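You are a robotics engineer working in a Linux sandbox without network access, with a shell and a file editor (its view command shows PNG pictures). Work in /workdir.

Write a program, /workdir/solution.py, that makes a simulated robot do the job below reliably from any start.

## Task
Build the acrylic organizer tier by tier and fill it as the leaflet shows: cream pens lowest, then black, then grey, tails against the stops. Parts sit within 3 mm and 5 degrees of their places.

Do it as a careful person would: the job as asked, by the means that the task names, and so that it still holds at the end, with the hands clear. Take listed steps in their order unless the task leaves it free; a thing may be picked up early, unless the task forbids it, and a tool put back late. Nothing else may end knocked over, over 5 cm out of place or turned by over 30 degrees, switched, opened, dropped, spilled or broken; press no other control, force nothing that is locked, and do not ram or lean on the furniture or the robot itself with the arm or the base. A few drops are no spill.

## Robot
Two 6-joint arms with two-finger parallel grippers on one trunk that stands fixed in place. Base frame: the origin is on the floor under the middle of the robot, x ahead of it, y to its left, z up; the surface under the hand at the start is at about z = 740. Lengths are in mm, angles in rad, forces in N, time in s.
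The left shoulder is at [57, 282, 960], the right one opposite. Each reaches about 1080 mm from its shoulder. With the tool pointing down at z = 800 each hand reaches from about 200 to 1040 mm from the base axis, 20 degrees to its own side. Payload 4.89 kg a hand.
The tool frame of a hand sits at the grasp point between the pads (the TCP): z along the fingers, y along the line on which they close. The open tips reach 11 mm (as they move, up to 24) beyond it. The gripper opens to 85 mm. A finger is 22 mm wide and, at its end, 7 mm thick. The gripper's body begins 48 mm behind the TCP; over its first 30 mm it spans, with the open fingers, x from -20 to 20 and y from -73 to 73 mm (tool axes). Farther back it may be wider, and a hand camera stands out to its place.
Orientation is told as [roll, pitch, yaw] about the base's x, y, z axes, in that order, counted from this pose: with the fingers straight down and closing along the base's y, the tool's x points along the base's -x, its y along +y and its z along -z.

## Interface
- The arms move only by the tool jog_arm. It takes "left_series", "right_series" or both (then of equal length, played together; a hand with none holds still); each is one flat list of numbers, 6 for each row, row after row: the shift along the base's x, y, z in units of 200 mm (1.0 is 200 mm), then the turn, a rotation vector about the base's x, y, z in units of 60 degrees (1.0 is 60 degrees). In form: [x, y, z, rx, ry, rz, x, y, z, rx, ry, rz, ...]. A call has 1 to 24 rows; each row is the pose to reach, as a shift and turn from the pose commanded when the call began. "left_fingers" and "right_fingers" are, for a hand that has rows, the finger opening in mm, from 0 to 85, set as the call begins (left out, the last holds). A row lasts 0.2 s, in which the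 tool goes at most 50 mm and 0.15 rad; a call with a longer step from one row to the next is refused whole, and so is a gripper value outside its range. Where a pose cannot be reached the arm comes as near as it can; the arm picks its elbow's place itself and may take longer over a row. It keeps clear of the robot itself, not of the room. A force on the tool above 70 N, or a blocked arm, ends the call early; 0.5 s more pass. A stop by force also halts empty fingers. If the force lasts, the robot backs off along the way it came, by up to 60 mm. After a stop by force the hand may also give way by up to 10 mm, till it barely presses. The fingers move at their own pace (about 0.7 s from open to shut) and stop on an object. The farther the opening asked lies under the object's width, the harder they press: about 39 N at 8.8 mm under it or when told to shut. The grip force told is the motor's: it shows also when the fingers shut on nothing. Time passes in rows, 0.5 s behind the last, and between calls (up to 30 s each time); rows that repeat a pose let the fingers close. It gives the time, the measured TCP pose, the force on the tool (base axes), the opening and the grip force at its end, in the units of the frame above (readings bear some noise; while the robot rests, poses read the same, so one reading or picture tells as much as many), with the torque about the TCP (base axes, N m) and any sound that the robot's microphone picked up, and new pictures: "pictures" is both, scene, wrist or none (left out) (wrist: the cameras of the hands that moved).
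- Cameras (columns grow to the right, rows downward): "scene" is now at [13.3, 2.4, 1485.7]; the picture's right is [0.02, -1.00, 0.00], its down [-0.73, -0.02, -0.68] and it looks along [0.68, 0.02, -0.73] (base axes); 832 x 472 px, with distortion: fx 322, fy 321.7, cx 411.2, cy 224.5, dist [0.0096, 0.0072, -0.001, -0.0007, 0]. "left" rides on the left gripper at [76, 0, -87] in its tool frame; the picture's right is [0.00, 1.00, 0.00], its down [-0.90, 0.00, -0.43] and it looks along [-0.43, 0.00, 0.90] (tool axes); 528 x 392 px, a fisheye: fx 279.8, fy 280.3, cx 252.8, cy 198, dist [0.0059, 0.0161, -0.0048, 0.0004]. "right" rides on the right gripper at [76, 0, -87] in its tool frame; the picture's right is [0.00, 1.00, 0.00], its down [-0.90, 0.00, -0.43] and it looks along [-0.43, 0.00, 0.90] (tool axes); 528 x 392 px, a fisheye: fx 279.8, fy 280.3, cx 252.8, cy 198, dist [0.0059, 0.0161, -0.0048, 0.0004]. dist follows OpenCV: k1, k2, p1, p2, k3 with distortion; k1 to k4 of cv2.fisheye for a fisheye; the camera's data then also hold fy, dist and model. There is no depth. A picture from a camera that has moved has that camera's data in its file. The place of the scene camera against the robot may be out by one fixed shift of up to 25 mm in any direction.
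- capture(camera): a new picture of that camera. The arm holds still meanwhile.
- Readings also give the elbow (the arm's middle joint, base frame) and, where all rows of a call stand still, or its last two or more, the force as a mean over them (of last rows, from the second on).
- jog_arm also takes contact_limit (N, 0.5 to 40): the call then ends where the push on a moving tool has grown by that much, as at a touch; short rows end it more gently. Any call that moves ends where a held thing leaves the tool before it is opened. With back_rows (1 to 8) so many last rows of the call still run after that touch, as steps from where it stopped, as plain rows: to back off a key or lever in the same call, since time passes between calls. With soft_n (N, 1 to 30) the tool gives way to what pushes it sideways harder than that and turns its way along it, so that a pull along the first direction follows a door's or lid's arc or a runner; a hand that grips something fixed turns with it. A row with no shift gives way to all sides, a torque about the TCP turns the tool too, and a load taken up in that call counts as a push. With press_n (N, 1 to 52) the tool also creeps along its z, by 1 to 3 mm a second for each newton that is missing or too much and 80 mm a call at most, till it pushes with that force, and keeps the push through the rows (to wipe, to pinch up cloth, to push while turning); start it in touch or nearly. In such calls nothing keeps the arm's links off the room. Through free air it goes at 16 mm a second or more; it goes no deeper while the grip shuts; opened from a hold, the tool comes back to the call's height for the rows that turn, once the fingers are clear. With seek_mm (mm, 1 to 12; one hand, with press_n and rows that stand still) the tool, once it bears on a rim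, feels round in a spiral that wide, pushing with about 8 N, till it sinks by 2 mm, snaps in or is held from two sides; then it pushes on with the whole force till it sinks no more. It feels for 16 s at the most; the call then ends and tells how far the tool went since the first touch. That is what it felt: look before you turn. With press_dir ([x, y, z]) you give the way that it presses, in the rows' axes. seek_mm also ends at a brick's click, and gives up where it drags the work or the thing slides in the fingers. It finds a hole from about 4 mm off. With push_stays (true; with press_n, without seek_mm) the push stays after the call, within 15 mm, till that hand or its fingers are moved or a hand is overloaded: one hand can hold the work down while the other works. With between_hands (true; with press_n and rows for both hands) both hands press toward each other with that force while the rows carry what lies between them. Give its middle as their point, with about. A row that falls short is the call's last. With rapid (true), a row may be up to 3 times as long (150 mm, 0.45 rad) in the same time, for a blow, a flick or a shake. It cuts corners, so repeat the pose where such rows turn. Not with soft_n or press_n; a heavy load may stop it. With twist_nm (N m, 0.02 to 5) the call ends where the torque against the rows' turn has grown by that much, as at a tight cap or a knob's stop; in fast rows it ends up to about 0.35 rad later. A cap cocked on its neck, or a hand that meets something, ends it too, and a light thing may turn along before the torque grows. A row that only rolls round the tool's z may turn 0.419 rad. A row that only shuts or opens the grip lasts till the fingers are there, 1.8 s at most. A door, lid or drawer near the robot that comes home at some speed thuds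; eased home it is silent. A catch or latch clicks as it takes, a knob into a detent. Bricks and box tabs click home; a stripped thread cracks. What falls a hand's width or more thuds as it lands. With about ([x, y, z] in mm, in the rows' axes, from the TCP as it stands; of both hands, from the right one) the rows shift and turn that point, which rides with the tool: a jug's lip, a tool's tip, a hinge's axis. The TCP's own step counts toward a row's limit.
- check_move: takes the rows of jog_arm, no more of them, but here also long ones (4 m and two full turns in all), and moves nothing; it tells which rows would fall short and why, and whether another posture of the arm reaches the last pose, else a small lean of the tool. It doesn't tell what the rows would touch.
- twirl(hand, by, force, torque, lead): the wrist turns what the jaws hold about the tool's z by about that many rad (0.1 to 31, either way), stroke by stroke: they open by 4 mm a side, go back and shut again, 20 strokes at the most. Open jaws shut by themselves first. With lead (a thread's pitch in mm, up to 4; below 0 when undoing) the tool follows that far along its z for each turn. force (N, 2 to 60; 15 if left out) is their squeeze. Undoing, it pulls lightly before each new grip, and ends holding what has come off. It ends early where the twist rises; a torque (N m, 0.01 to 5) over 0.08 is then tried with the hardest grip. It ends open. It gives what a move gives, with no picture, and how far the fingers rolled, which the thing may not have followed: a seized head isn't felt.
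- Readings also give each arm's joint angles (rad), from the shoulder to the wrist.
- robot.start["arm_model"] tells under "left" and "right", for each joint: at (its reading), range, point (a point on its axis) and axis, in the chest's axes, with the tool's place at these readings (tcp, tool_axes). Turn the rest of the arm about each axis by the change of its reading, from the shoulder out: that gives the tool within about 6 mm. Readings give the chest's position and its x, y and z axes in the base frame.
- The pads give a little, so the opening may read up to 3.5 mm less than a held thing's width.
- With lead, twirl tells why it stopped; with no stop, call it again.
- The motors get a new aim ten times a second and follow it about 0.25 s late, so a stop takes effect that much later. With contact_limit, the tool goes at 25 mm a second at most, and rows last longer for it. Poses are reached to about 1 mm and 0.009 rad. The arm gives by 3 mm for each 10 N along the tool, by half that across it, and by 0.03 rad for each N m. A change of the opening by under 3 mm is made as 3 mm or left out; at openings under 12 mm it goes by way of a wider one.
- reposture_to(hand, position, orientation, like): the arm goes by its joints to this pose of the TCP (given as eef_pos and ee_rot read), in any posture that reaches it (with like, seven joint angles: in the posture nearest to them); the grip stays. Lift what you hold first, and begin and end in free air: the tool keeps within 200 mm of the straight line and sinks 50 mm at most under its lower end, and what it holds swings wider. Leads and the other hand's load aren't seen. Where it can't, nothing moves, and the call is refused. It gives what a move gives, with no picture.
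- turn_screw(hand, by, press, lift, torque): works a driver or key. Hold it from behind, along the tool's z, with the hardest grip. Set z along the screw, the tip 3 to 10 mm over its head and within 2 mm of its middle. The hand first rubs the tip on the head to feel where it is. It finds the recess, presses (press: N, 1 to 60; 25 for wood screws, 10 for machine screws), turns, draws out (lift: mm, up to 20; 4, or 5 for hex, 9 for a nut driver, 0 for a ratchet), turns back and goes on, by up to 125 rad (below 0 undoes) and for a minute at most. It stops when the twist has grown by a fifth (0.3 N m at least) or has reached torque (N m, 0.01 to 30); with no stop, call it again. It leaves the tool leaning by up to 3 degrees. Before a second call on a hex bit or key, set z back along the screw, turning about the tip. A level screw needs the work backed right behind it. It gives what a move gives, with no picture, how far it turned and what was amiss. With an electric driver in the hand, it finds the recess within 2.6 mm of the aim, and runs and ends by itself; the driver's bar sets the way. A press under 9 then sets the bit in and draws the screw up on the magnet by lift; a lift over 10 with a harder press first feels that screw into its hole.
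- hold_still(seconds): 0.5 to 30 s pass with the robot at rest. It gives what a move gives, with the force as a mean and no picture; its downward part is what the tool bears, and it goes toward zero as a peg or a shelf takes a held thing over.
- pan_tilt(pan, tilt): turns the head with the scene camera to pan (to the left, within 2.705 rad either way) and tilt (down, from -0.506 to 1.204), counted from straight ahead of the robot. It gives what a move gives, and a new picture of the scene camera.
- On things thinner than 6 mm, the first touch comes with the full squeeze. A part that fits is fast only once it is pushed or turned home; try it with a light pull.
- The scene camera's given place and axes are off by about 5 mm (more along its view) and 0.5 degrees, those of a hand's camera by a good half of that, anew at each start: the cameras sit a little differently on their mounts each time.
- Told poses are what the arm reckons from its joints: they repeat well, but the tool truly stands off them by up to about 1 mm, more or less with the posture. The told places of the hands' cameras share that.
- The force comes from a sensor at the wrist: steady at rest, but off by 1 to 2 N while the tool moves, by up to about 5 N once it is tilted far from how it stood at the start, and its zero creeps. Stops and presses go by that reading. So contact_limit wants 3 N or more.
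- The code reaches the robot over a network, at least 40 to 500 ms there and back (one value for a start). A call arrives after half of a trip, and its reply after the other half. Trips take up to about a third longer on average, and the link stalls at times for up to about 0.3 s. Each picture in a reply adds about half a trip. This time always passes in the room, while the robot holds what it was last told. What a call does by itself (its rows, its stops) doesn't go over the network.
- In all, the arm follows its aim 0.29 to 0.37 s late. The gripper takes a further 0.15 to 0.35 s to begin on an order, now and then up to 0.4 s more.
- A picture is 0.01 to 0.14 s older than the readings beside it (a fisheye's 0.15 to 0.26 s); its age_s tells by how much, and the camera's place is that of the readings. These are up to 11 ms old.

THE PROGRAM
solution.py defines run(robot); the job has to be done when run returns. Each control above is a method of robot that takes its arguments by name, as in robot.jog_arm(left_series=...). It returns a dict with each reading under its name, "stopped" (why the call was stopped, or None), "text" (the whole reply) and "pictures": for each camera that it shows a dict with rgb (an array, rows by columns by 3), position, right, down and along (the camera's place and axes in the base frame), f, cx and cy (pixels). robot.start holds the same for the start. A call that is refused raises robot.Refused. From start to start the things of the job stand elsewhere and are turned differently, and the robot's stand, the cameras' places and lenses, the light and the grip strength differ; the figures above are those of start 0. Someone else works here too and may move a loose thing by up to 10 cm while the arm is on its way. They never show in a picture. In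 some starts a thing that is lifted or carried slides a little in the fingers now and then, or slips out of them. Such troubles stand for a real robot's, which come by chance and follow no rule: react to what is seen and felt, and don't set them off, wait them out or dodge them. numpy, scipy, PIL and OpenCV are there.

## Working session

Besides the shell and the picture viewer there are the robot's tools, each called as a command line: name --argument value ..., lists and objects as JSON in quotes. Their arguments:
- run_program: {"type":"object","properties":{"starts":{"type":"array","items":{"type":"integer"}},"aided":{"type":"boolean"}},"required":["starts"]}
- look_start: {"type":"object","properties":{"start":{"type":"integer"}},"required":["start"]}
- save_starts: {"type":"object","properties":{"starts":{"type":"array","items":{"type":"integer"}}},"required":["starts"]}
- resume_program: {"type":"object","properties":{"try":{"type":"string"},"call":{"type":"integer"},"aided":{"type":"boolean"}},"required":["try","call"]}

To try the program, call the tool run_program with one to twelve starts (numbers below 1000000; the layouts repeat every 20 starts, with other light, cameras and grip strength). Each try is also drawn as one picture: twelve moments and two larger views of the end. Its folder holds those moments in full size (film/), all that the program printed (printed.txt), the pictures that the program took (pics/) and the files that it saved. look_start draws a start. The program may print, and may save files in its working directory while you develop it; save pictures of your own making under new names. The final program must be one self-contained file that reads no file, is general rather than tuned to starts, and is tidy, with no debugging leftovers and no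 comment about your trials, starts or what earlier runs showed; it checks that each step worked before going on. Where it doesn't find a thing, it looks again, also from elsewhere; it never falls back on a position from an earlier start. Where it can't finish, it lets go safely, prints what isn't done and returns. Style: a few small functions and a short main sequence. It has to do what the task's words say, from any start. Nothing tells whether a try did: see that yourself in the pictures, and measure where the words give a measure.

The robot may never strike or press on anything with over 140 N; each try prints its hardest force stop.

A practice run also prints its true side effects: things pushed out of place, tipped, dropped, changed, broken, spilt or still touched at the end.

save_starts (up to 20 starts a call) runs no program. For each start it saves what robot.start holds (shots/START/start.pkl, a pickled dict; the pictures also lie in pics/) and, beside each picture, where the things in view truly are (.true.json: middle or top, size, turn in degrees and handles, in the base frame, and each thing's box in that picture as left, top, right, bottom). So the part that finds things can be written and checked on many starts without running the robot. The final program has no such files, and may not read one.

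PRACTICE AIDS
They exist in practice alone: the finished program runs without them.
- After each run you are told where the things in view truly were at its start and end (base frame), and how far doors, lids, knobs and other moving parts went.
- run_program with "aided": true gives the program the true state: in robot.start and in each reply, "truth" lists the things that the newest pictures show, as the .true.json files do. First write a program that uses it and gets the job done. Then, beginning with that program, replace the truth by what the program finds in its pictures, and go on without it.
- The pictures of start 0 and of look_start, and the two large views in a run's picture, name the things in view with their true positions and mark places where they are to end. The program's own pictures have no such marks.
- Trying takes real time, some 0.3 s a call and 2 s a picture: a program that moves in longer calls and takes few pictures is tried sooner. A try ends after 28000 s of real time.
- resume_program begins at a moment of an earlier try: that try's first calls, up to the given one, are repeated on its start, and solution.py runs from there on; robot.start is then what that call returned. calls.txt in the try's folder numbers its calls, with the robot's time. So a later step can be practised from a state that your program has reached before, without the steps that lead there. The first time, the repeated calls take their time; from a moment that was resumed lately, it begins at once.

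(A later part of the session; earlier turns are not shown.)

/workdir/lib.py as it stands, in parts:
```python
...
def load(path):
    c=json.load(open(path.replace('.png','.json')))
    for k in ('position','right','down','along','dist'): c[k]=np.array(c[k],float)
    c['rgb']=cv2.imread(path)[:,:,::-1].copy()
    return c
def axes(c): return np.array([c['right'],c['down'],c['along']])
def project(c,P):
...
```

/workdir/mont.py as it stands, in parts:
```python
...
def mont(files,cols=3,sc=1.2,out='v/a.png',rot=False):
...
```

View /workdir/v/a.png

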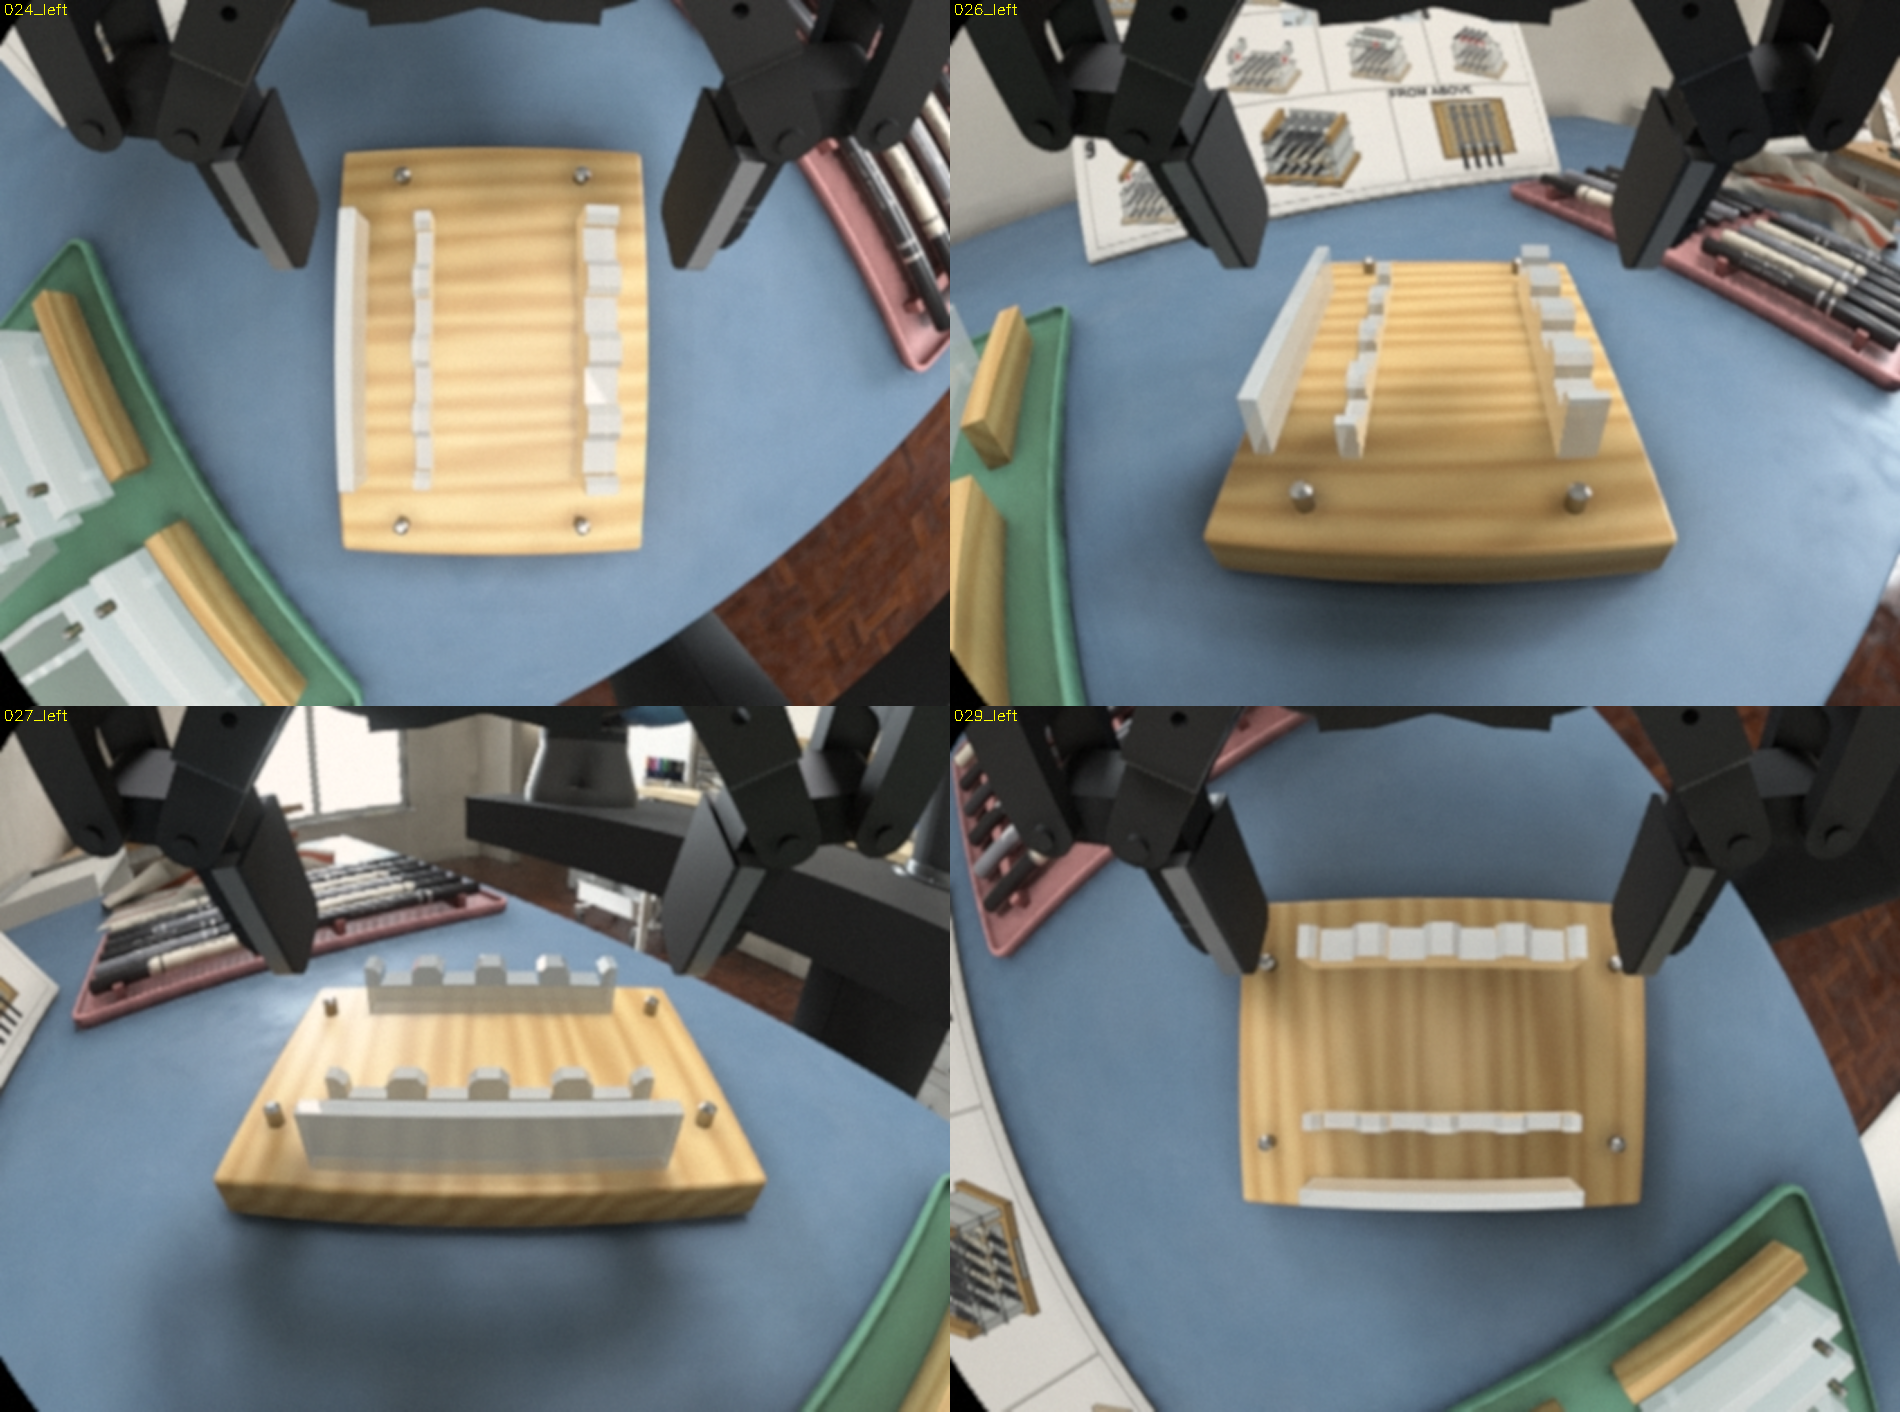

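View /workdir/v/b.png

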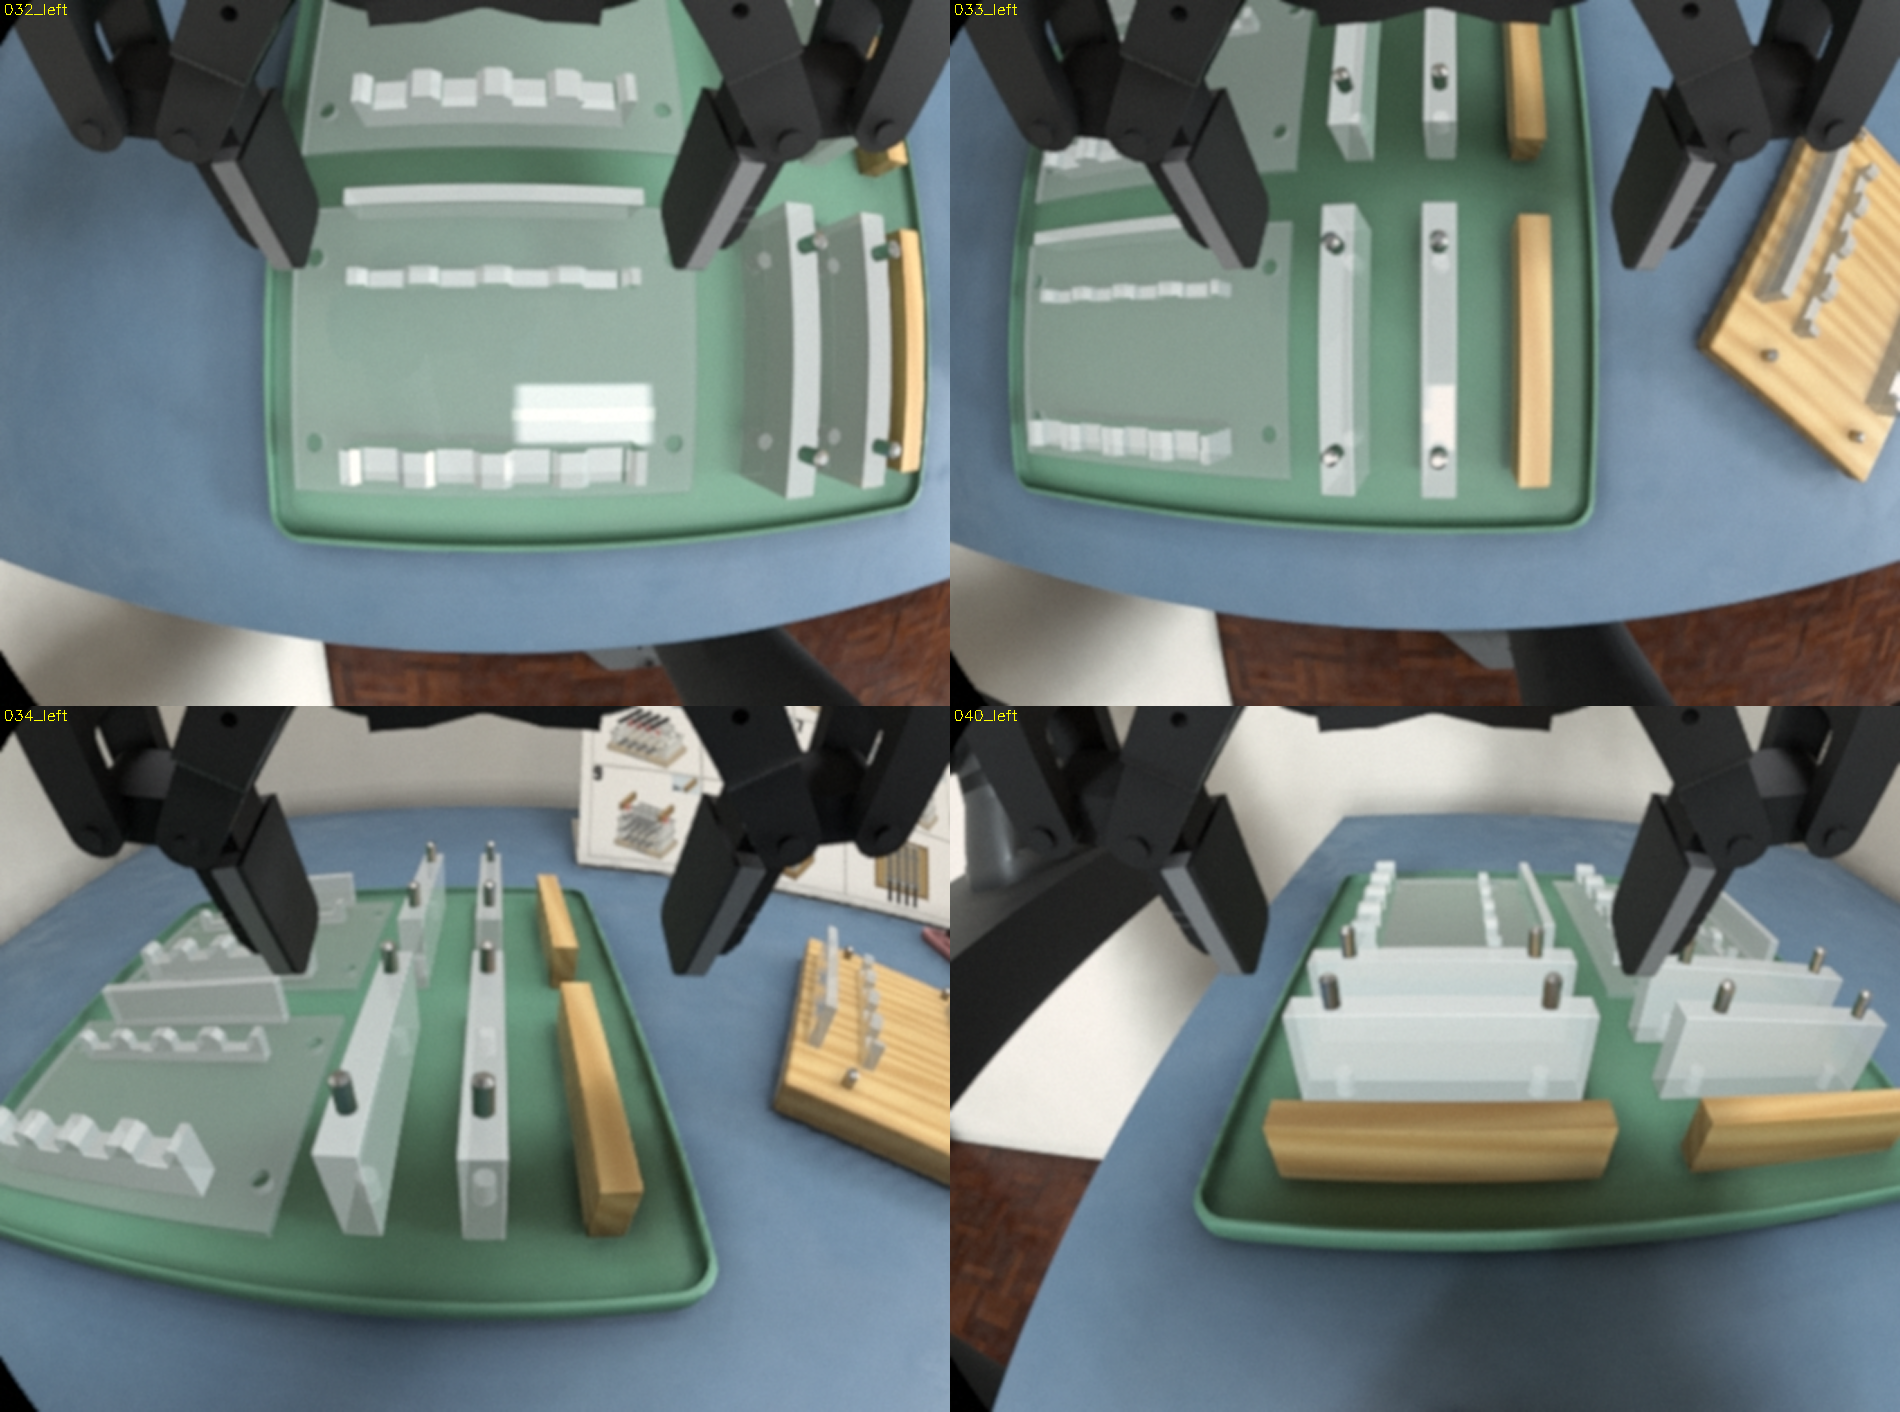

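View /workdir/v/c.png

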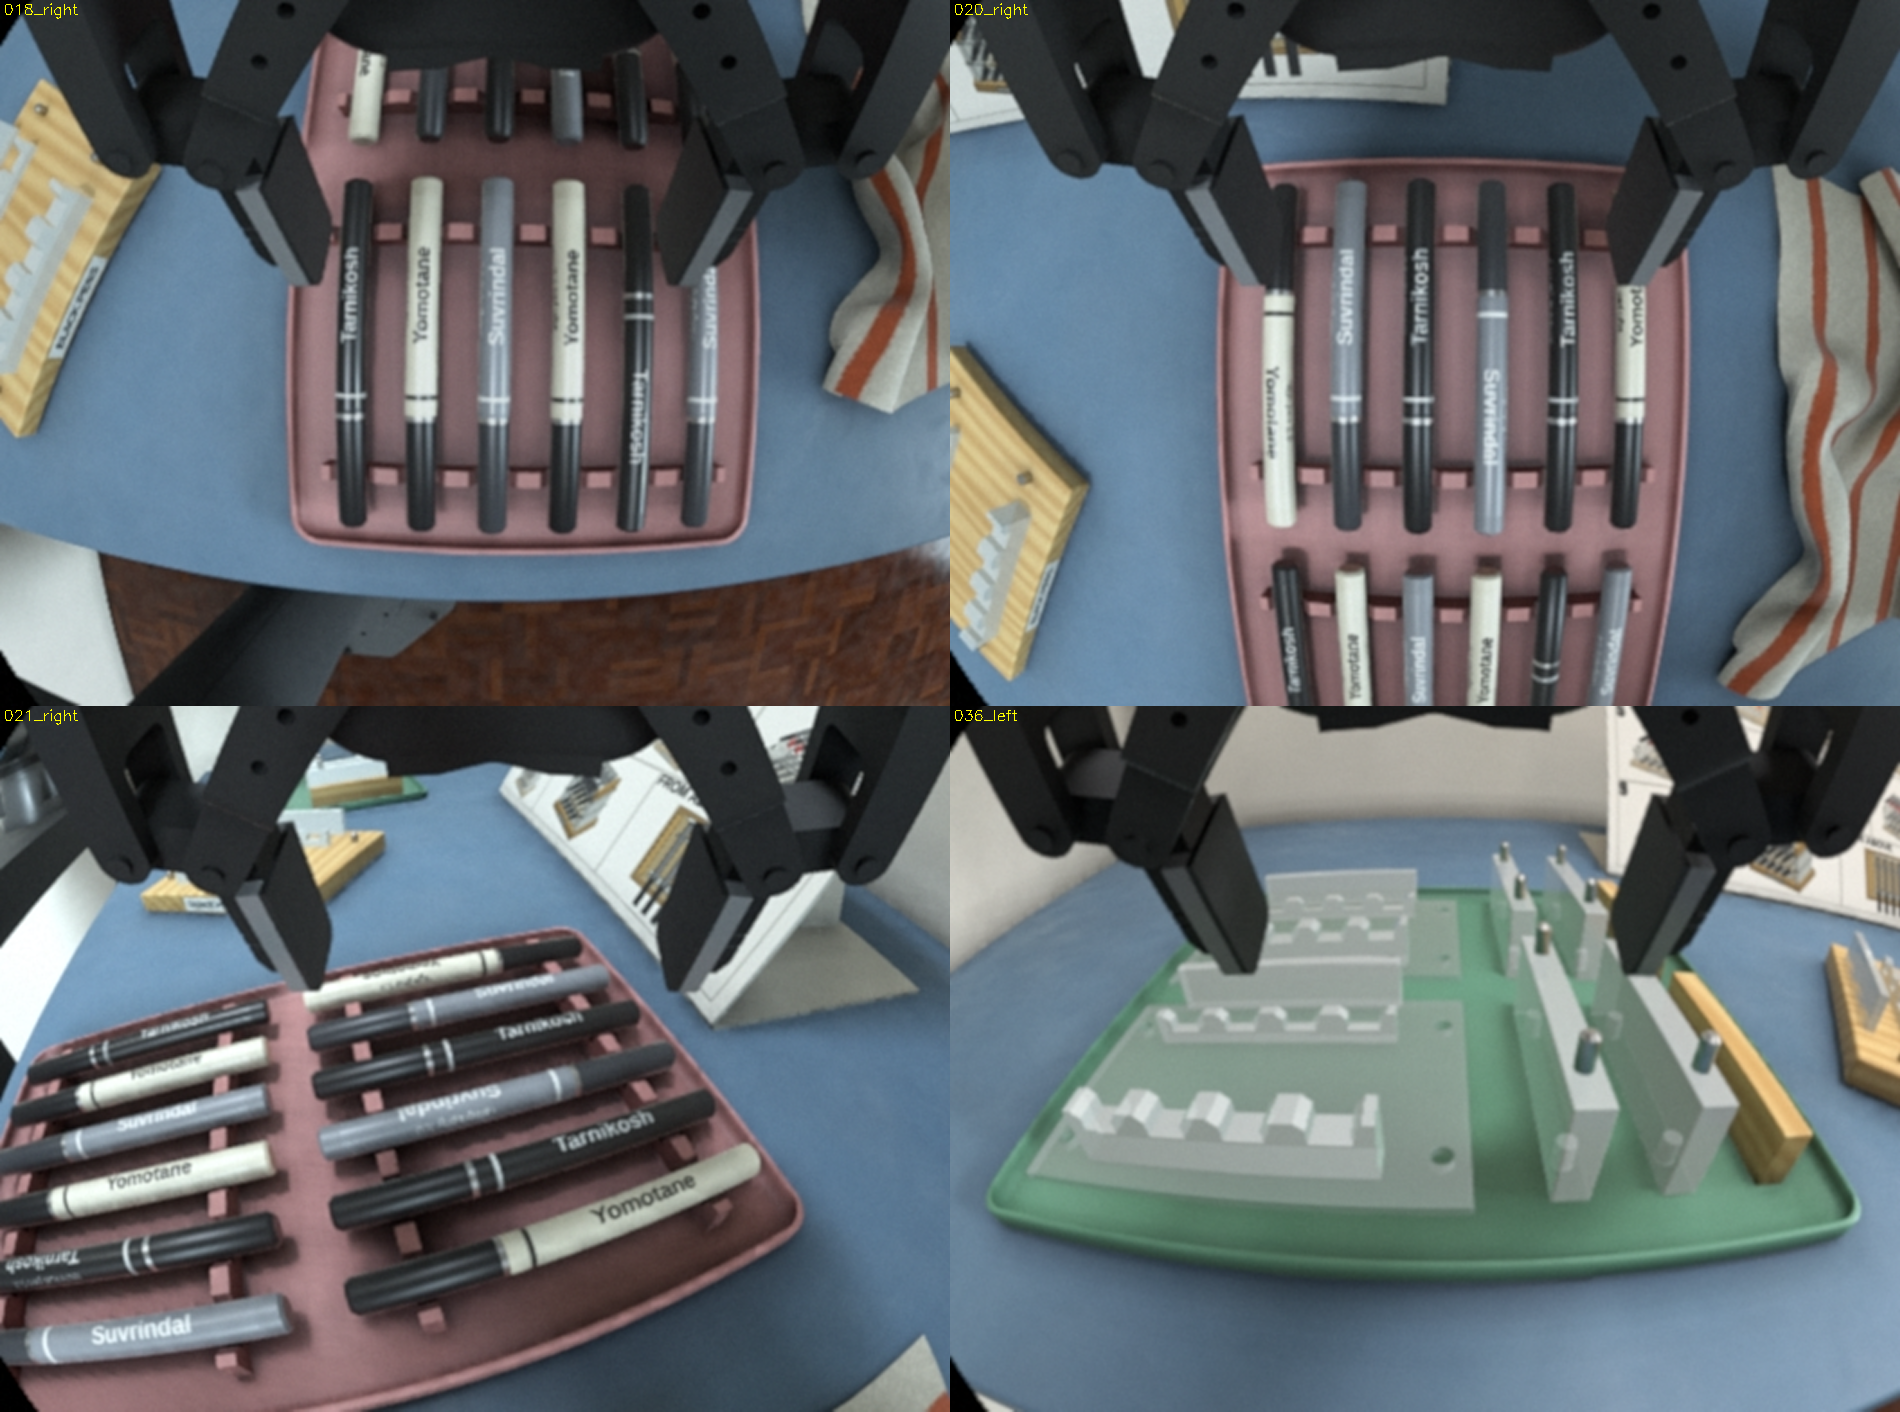

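```bash
cd /workdir; cat >> lib.py <<'EOF'
def pose(p,yaw=0):
    T=np.eye(4); T[:3,:3]=Rot.from_euler('z',yaw,degrees=True).as_matrix(); T[:3,3]=p; return T
def rect(c,T,ax,val,r1,r2,res=5,grid=10):
    a=np.arange(r1[0],r1[1],1/res); b=np.arange(r2[1],r2[0],-1/res)
    A,B=np.meshgrid(a,b); o=[i for i in range(3) if i!=ax]
    P=np.zeros(A.shape+(3,)); P[...,o[0]]=A; P[...,o[1]]=B; P[...,ax]=val
    uv=project(c,P@T[:3,:3].T+T[:3,3]).astype(np.float32)
    im=cv2.remap(np.ascontiguousarray(c['rgb'][:,:,::-1]),uv[...,0],uv[...,1],cv2.INTER_CUBIC)
    if grid:
        for x in range(int(np.ceil(r1[0]/grid))*grid,int(r1[1]),grid):
            for y in range(int(np.ceil(r2[0]/grid))*grid,int(r2[1]),grid):
                cv2.circle(im,(int((x-r1[0])*res),int((r2[1]-y)*res)),1,(0,0,255),-1)
            cv2.putText(im,str(x),(int((x-r1[0])*res)-8,12),0,0.35,(0,255,255),1)
        for y in range(int(np.ceil(r2[0]/grid))*grid,int(r2[1]),grid): cv2.putText(im,str(y),(0,int((r2[1]-y)*res)+4),0,0.35,(0,255,255),1)
    return im
EOF
python3 -c "
from lib import *; from mont import mont
P='runs/003_start4/pics/'
T=pose([463,-33,740],-34)
C={k:load(P+f'{k:03d}_left.png') for k in (24,26,27,29)}
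mont([rect(C[24],T,2,14,(-95,95),(-75,75)),rect(C[29],T,2,14,(-95,95),(-75,75)),rect(C[26],T,0,-53,(-75,75),(-10,60),6),rect(C[27],T,1,28,(-75,75),(-10,60),6),rect(C[27],T,1,-38,(-75,75),(-10,60),6),rect(C[26],T,0,-71,(-75,75),(-10,60),6)][:],2,1)
"
```

```text
(no output)
```

View /workdir/v/a.png

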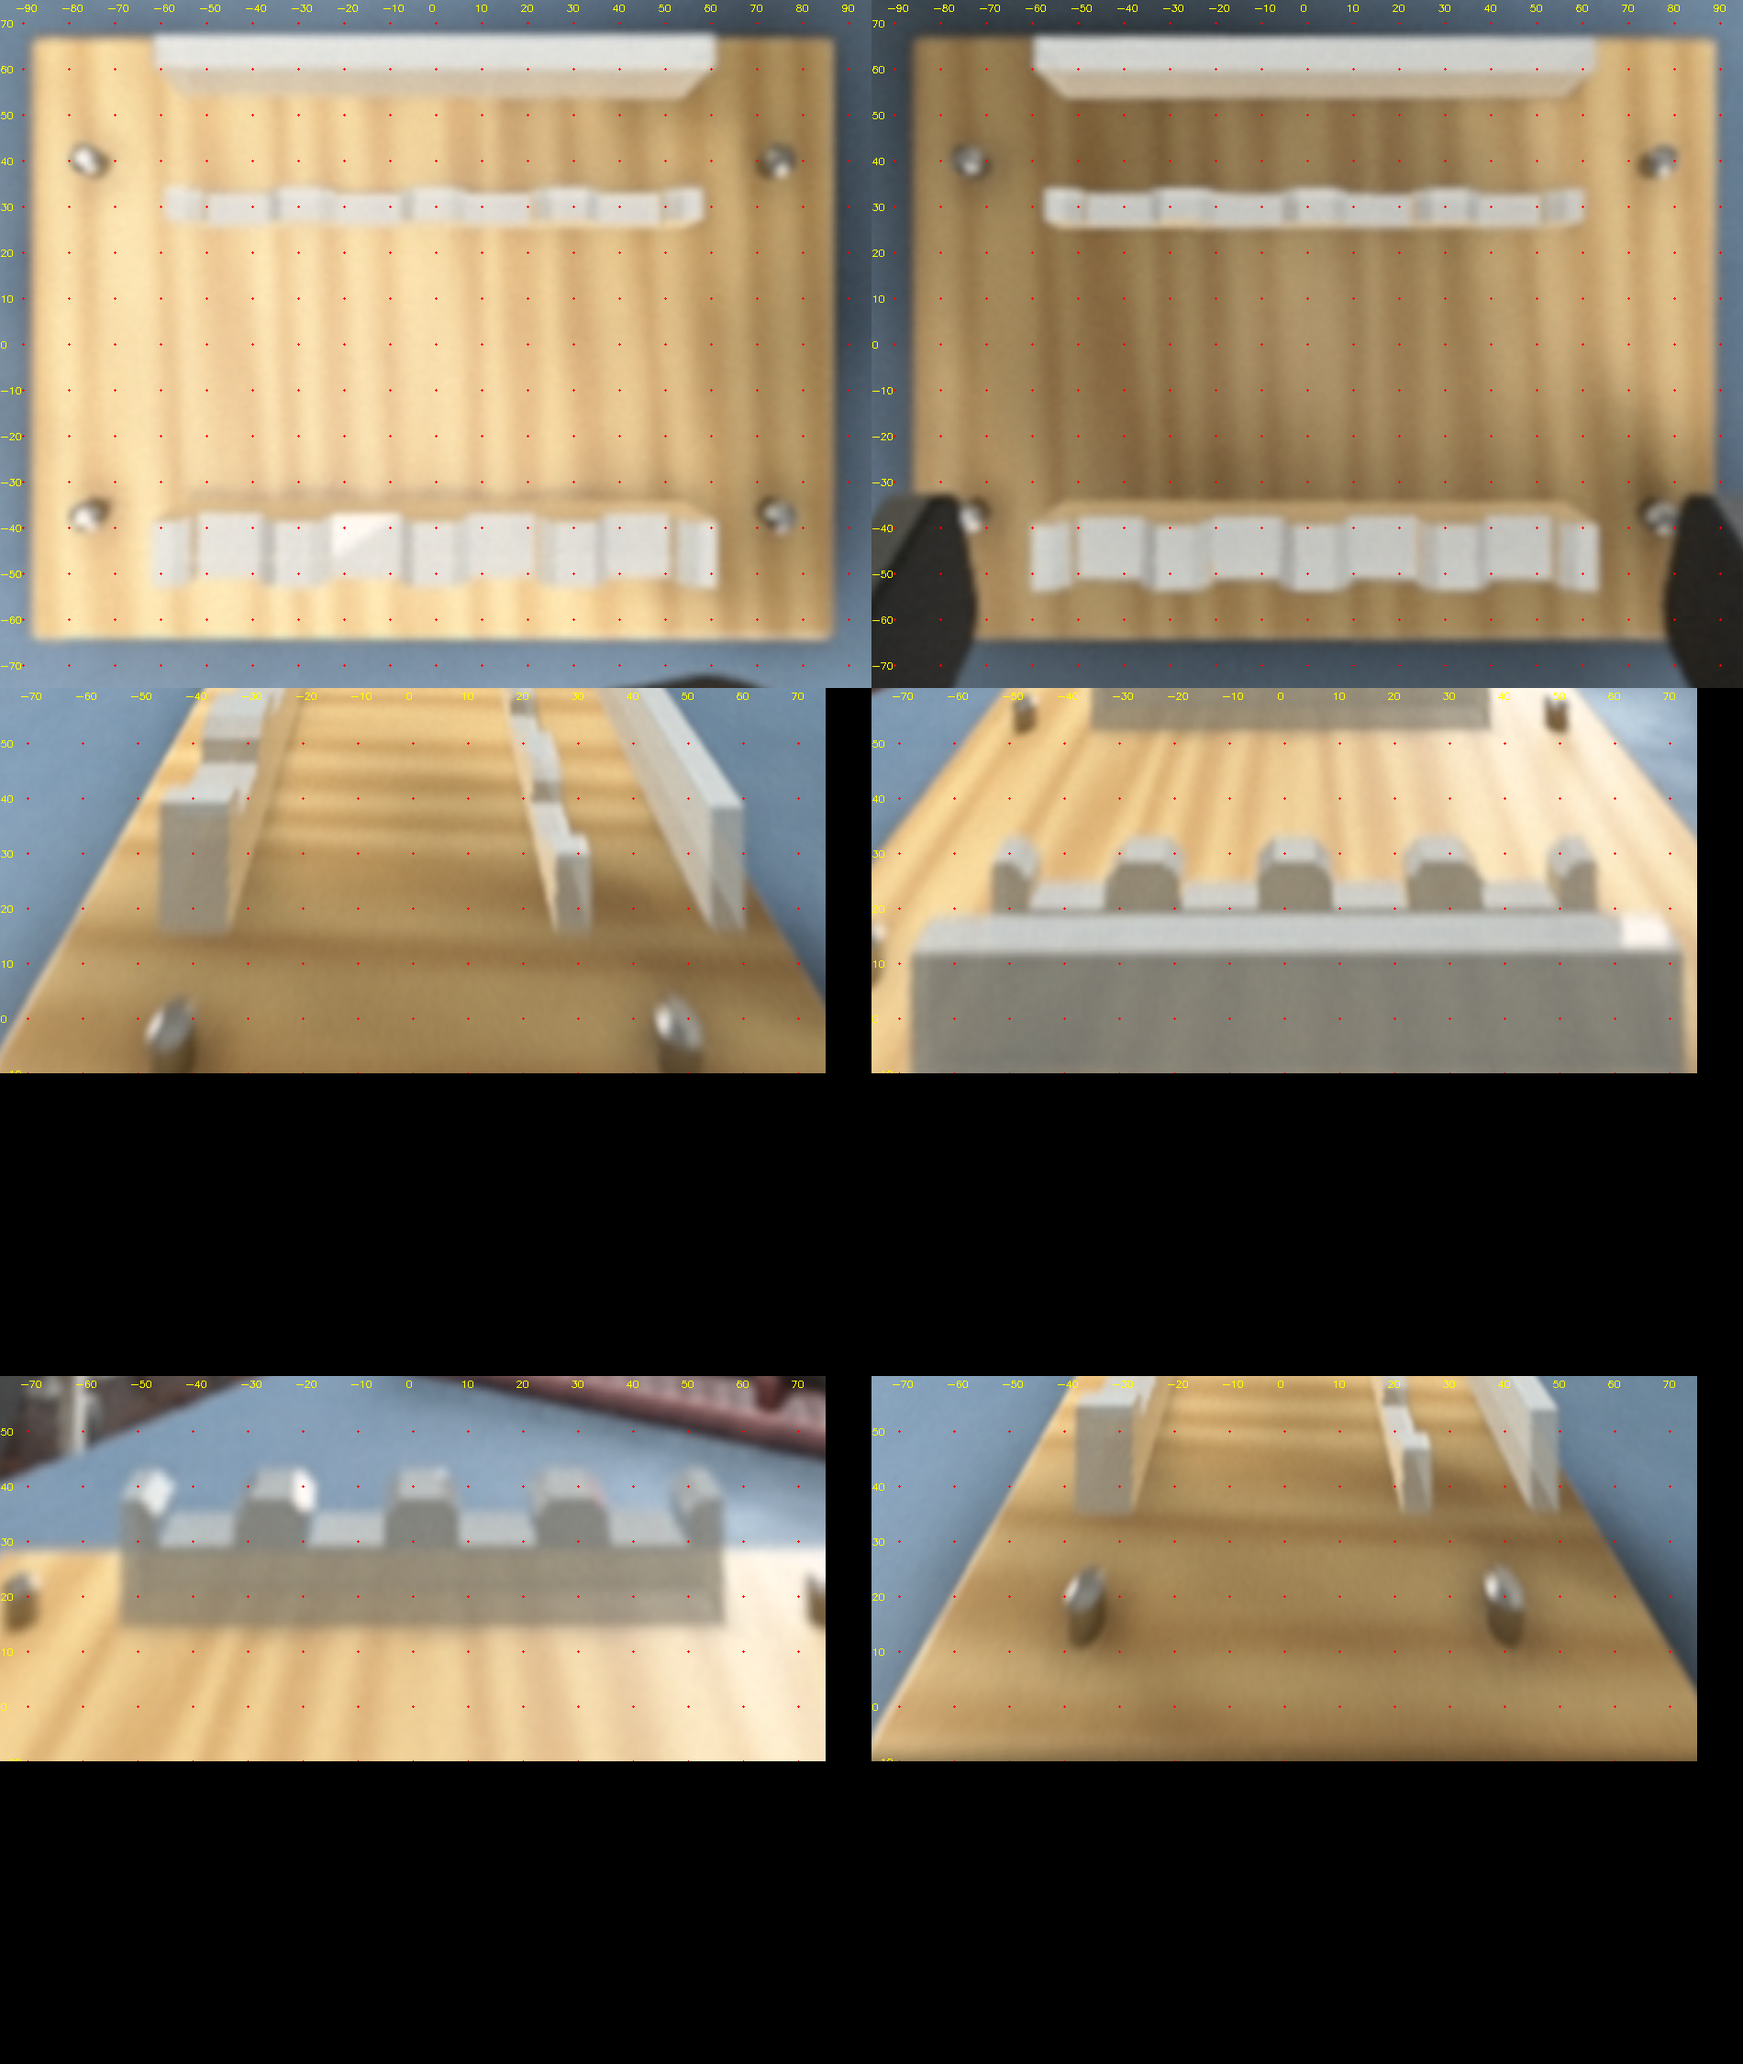

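```bash
cd /workdir; cat > geo.py <<'EOF'
from lib import *
from scipy.optimize import least_squares
from scipy.ndimage import map_coordinates, gaussian_filter
def box(x0,x1,y0,y1,z0,z1,bottom=True):
    lo=np.array([x0,y0,z0],float); hi=np.array([x1,y1,z1],float); E=[]
    for a in range(3):
        b,c=[i for i in range(3) if i!=a]
        for sb in (0,1):
            for sc in (0,1):
                p=lo.copy(); p[b]=(lo,hi)[sb][b]; p[c]=(lo,hi)[sc][c]; q=p.copy(); q[a]=hi[a]
                n1=np.zeros(3); n1[b]=2*sb-1; n2=np.zeros(3); n2[c]=2*sc-1
                if not bottom and (n1[2]<0 or n2[2]<0): continue
                E.append((p,q,n1,n2))
    return E
def prism(prof,y0,y1):
    E=[]; n=len(prof)
    N=[]
    for i in range(n):
        a,b=np.array(prof[i]),np.array(prof[(i+1)%n]); d=b-a; N.append(np.array([d[1],0,-d[0]])/np.hypot(*d))
    for i in range(n):
        a,b=prof[i],prof[(i+1)%n]
        for y,s in ((y0,-1),(y1,1)): E.append((np.array([a[0],y,a[1]]),np.array([b[0],y,b[1]]),N[i],np.array([0,s,0.])))
        E.append((np.array([a[0],y0,a[1]]),np.array([a[0],y1,a[1]]),N[i],N[i-1]))
    return E
def comb(w,y0,y1,z0,zf,zt,pitch,nw,ch):
    prof=[(-w,z0),(w,z0),(w,zt)]
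    for k in (1.5,.5,-.5,-1.5):
        c=k*pitch; prof+=[(c+nw+ch,zt),(c+nw,zt-ch),(c+nw,zf),(c-nw,zf),(c-nw,zt-ch),(c-nw-ch,zt)]
    prof+=[(-w,zt)]
    return prism(prof,y0,y1)
def corrected(c,h):
    A=axes(c); d=dict(c); d['position']=c['position']+h[:3]@A
    B=Rot.from_rotvec(h[3:6]/100).as_matrix()@A; d['right'],d['down'],d['along']=B
    if len(h)>6: d['f']=c['f']*(1+h[6]/100); d['fy']=c['fy']*(1+h[6]/100)
    return d
def draw(c,P,sc=3,pad=15,col=(0,0,255)):
    uv=project(c,P); im=cv2.resize(c['rgb'][:,:,::-1],None,fx=sc,fy=sc,interpolation=cv2.INTER_CUBIC)
    for u in uv:
        x,y=((u+.5)*sc).astype(int)
        if 0<=x<im.shape[1] and 0<=y<im.shape[0]: im[y,x]=col
    lo=np.maximum(uv.min(0)-pad,0).astype(int)*sc; hi=(uv.max(0)+pad).astype(int)*sc
    return im[lo[1]:hi[1],lo[0]:hi[0]]
def search(c,P,D,rng):
    uv=project(c,P); t=project(c,P+D*0.5)-uv; t/=np.linalg.norm(t,axis=1)[:,None]+1e-9; n=t[:,::-1]*[1,-1]
    s=np.arange(-rng-1,rng+1.01,0.25)
    g=(uv[:,None,None]+s[None,:,None,None]*n[:,None,None]+np.array([-1,0,1])[None,None,:,None]*t[:,None,None]).astype(np.float32)
    im=c.setdefault('fl',cv2.GaussianBlur(c['rgb'].astype(np.float32),(0,0),0.6))
    v=cv2.remap(im,g[...,0].reshape(len(P),-1),g[...,1].reshape(len(P),-1),cv2.INTER_CUBIC).reshape(len(P),len(s),3,3).mean(2)
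    gr=np.linalg.norm(v[:,4:]-v[:,:-4],axis=2); s=s[2:-2]
    pk=(gr[:,1:-1]>gr[:,:-2])&(gr[:,1:-1]>=gr[:,2:]); sc=gr[:,1:-1]*pk*np.exp(-.5*(s[1:-1]/rng)**2)
    i=sc.argmax(1)+1; r=np.arange(len(P)); a,b,d=gr[r,i-1],gr[r,i],gr[r,i+1]
    off=s[i]+0.25*0.5*(a-d)/(a-2*b+d-1e-9)
    ok=(sc.max(1)>4)&(uv[:,0]>3)&(uv[:,0]<524)&(uv[:,1]>3)&(uv[:,1]<388)&(v.mean(2).min(1)>45)
    return uv+n*off[:,None],n,ok
def fit(cams,model,g0,prior,iters=(6,4,3,2,1.5,1.5)):
    names=list(g0); x0=np.array([g0[k] for k in names],float); x=x0.copy(); sig=np.array([prior.get(k,3.) for k in names])
    def H(g): return np.array([g[k] for k in ('hx','hy','hz','ha','hb','hc','hf')])
    for rng in iters:
        g=dict(zip(names,x)); E=model(g); A=np.array(E); L=np.linalg.norm(A[:,1]-A[:,0],axis=1)
        idx=[];ts=[]
        for i,l in enumerate(L):
            if l<3.5: continue
            k=max(1,int((l-3)/2)); ts+=list((1.5+(np.arange(k)+.5)*(l-3)/k)/l); idx+=[i]*k
        idx=np.array(idx); ts=np.array(ts)[:,None]
        pts=lambda A:A[idx,0]*(1-ts)+A[idx,1]*ts
        P=pts(A); D=(A[idx,1]-A[idx,0])/L[idx,None]; obs=[]
        for c in cams:
            cc=corrected(c,H(g)); v=cc['position']-P; v/=np.linalg.norm(v,axis=1)[:,None]
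            d1,d2=(v*A[idx,2]).sum(1),(v*A[idx,3]).sum(1)
            vis=(np.maximum(d1,d2)>0.1)&(np.abs(d1)>0.08)&(np.abs(d2)>0.08)
            q,n,ok=search(cc,P,D,rng); m=vis&ok; obs.append((m,q[m],n[m],vis))
        def res(x):
            g=dict(zip(names,x)); P=pts(np.array(model(g)))
            r=[((project(corrected(c,H(g)),P[m])-q)*n).sum(1) for c,(m,q,n,_) in zip(cams,obs)]
            return np.r_[np.concatenate(r),(x-x0)/sig*0.3]
        s=least_squares(res,x,loss='cauchy',f_scale=max(0.3,rng/6),max_nfev=8); x=s.x
        print(rng,np.median(np.abs(s.fun)).round(3),len(s.fun))
    g=dict(zip(names,x)); print({k:round(float(v),2) for k,v in g.items()})
    P=pts(np.array(model(g)))
    return g,[draw(corrected(c,H(g)),P[o[3]]) for c,o in zip(cams,obs)]
def place(E,x,y,z,yaw):
    R=Rot.from_euler('z',yaw,degrees=True).as_matrix(); A=np.array(E)@R.T; A[:,:2]+=[x,y,z]; return list(A)
EOF
cat > g1.py <<'EOF'
from geo import *; from mont import mont
P='runs/003_start4/pics/'
cams=[load(P+f'{k:03d}_left.png') for k in (24,26,27,29,33,34)]
def model(g):
    E=box(-g['bx'],g['bx'],-g['by'],g['by'],0,g['bz'],False)+box(-g['w'],g['w'],g['w0'],g['w1'],g['bz'],g['wz'])
    E+=comb(g['cw'],g['r0'],g['r1'],g['bz'],g['rf'],g['rt'],g['pitch'],g['nw'],g['ch'])+comb(g['cw'],g['f0'],g['f1'],g['bz'],g['ff'],g['ft'],g['pitch'],g['nw'],g['ch'])
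    return place(E,g['x'],g['y'],g['z'],g['yaw'])
g0=dict(x=463,y=-33,z=740,yaw=-34,bx=84,by=63,bz=16,w=54,w0=52,w1=58,wz=40,cw=54,r0=25,r1=31,rf=21,rt=30,f0=-46,f1=-34,ff=30,ft=39,pitch=27,nw=6.7,ch=3,hx=0,hy=0,hz=3,ha=0,hb=0,hc=0,hf=0)
g,ims=fit(cams,model,g0,dict(z=0.01,hf=0.001))
mont(ims[:4],2,1)
EOF
python3 g1.py
```

```text
6 0.413 4541
4 0.319 4279
3 0.3 4357
2 0.275 4251
1.5 0.266 4109
1.5 0.259 4157
{'x': 463.57, 'y': -32.81, 'z': 740.01, 'yaw': -33.85, 'bx': 83.37, 'by': 62.82, 'bz': 17.17, 'w': 51.78, 'w0': 49.82, 'w1': 55.88, 'wz': 39.17, 'cw': 52.0, 'r0': 22.96, 'r1': 29.04, 'rf': 23.14, 'rt': 31.02, 'f0': -46.25, 'f1': -34.1, 'ff': 31.78, 'ft': 39.78, 'pitch': 25.98, 'nw': 6.4, 'ch': 3.08, 'hx': -1.58, 'hy': 0.48, 'hz': 6.11, 'ha': 0.24, 'hb': -0.2, 'hc': 0.37, 'hf': -0.0}
```

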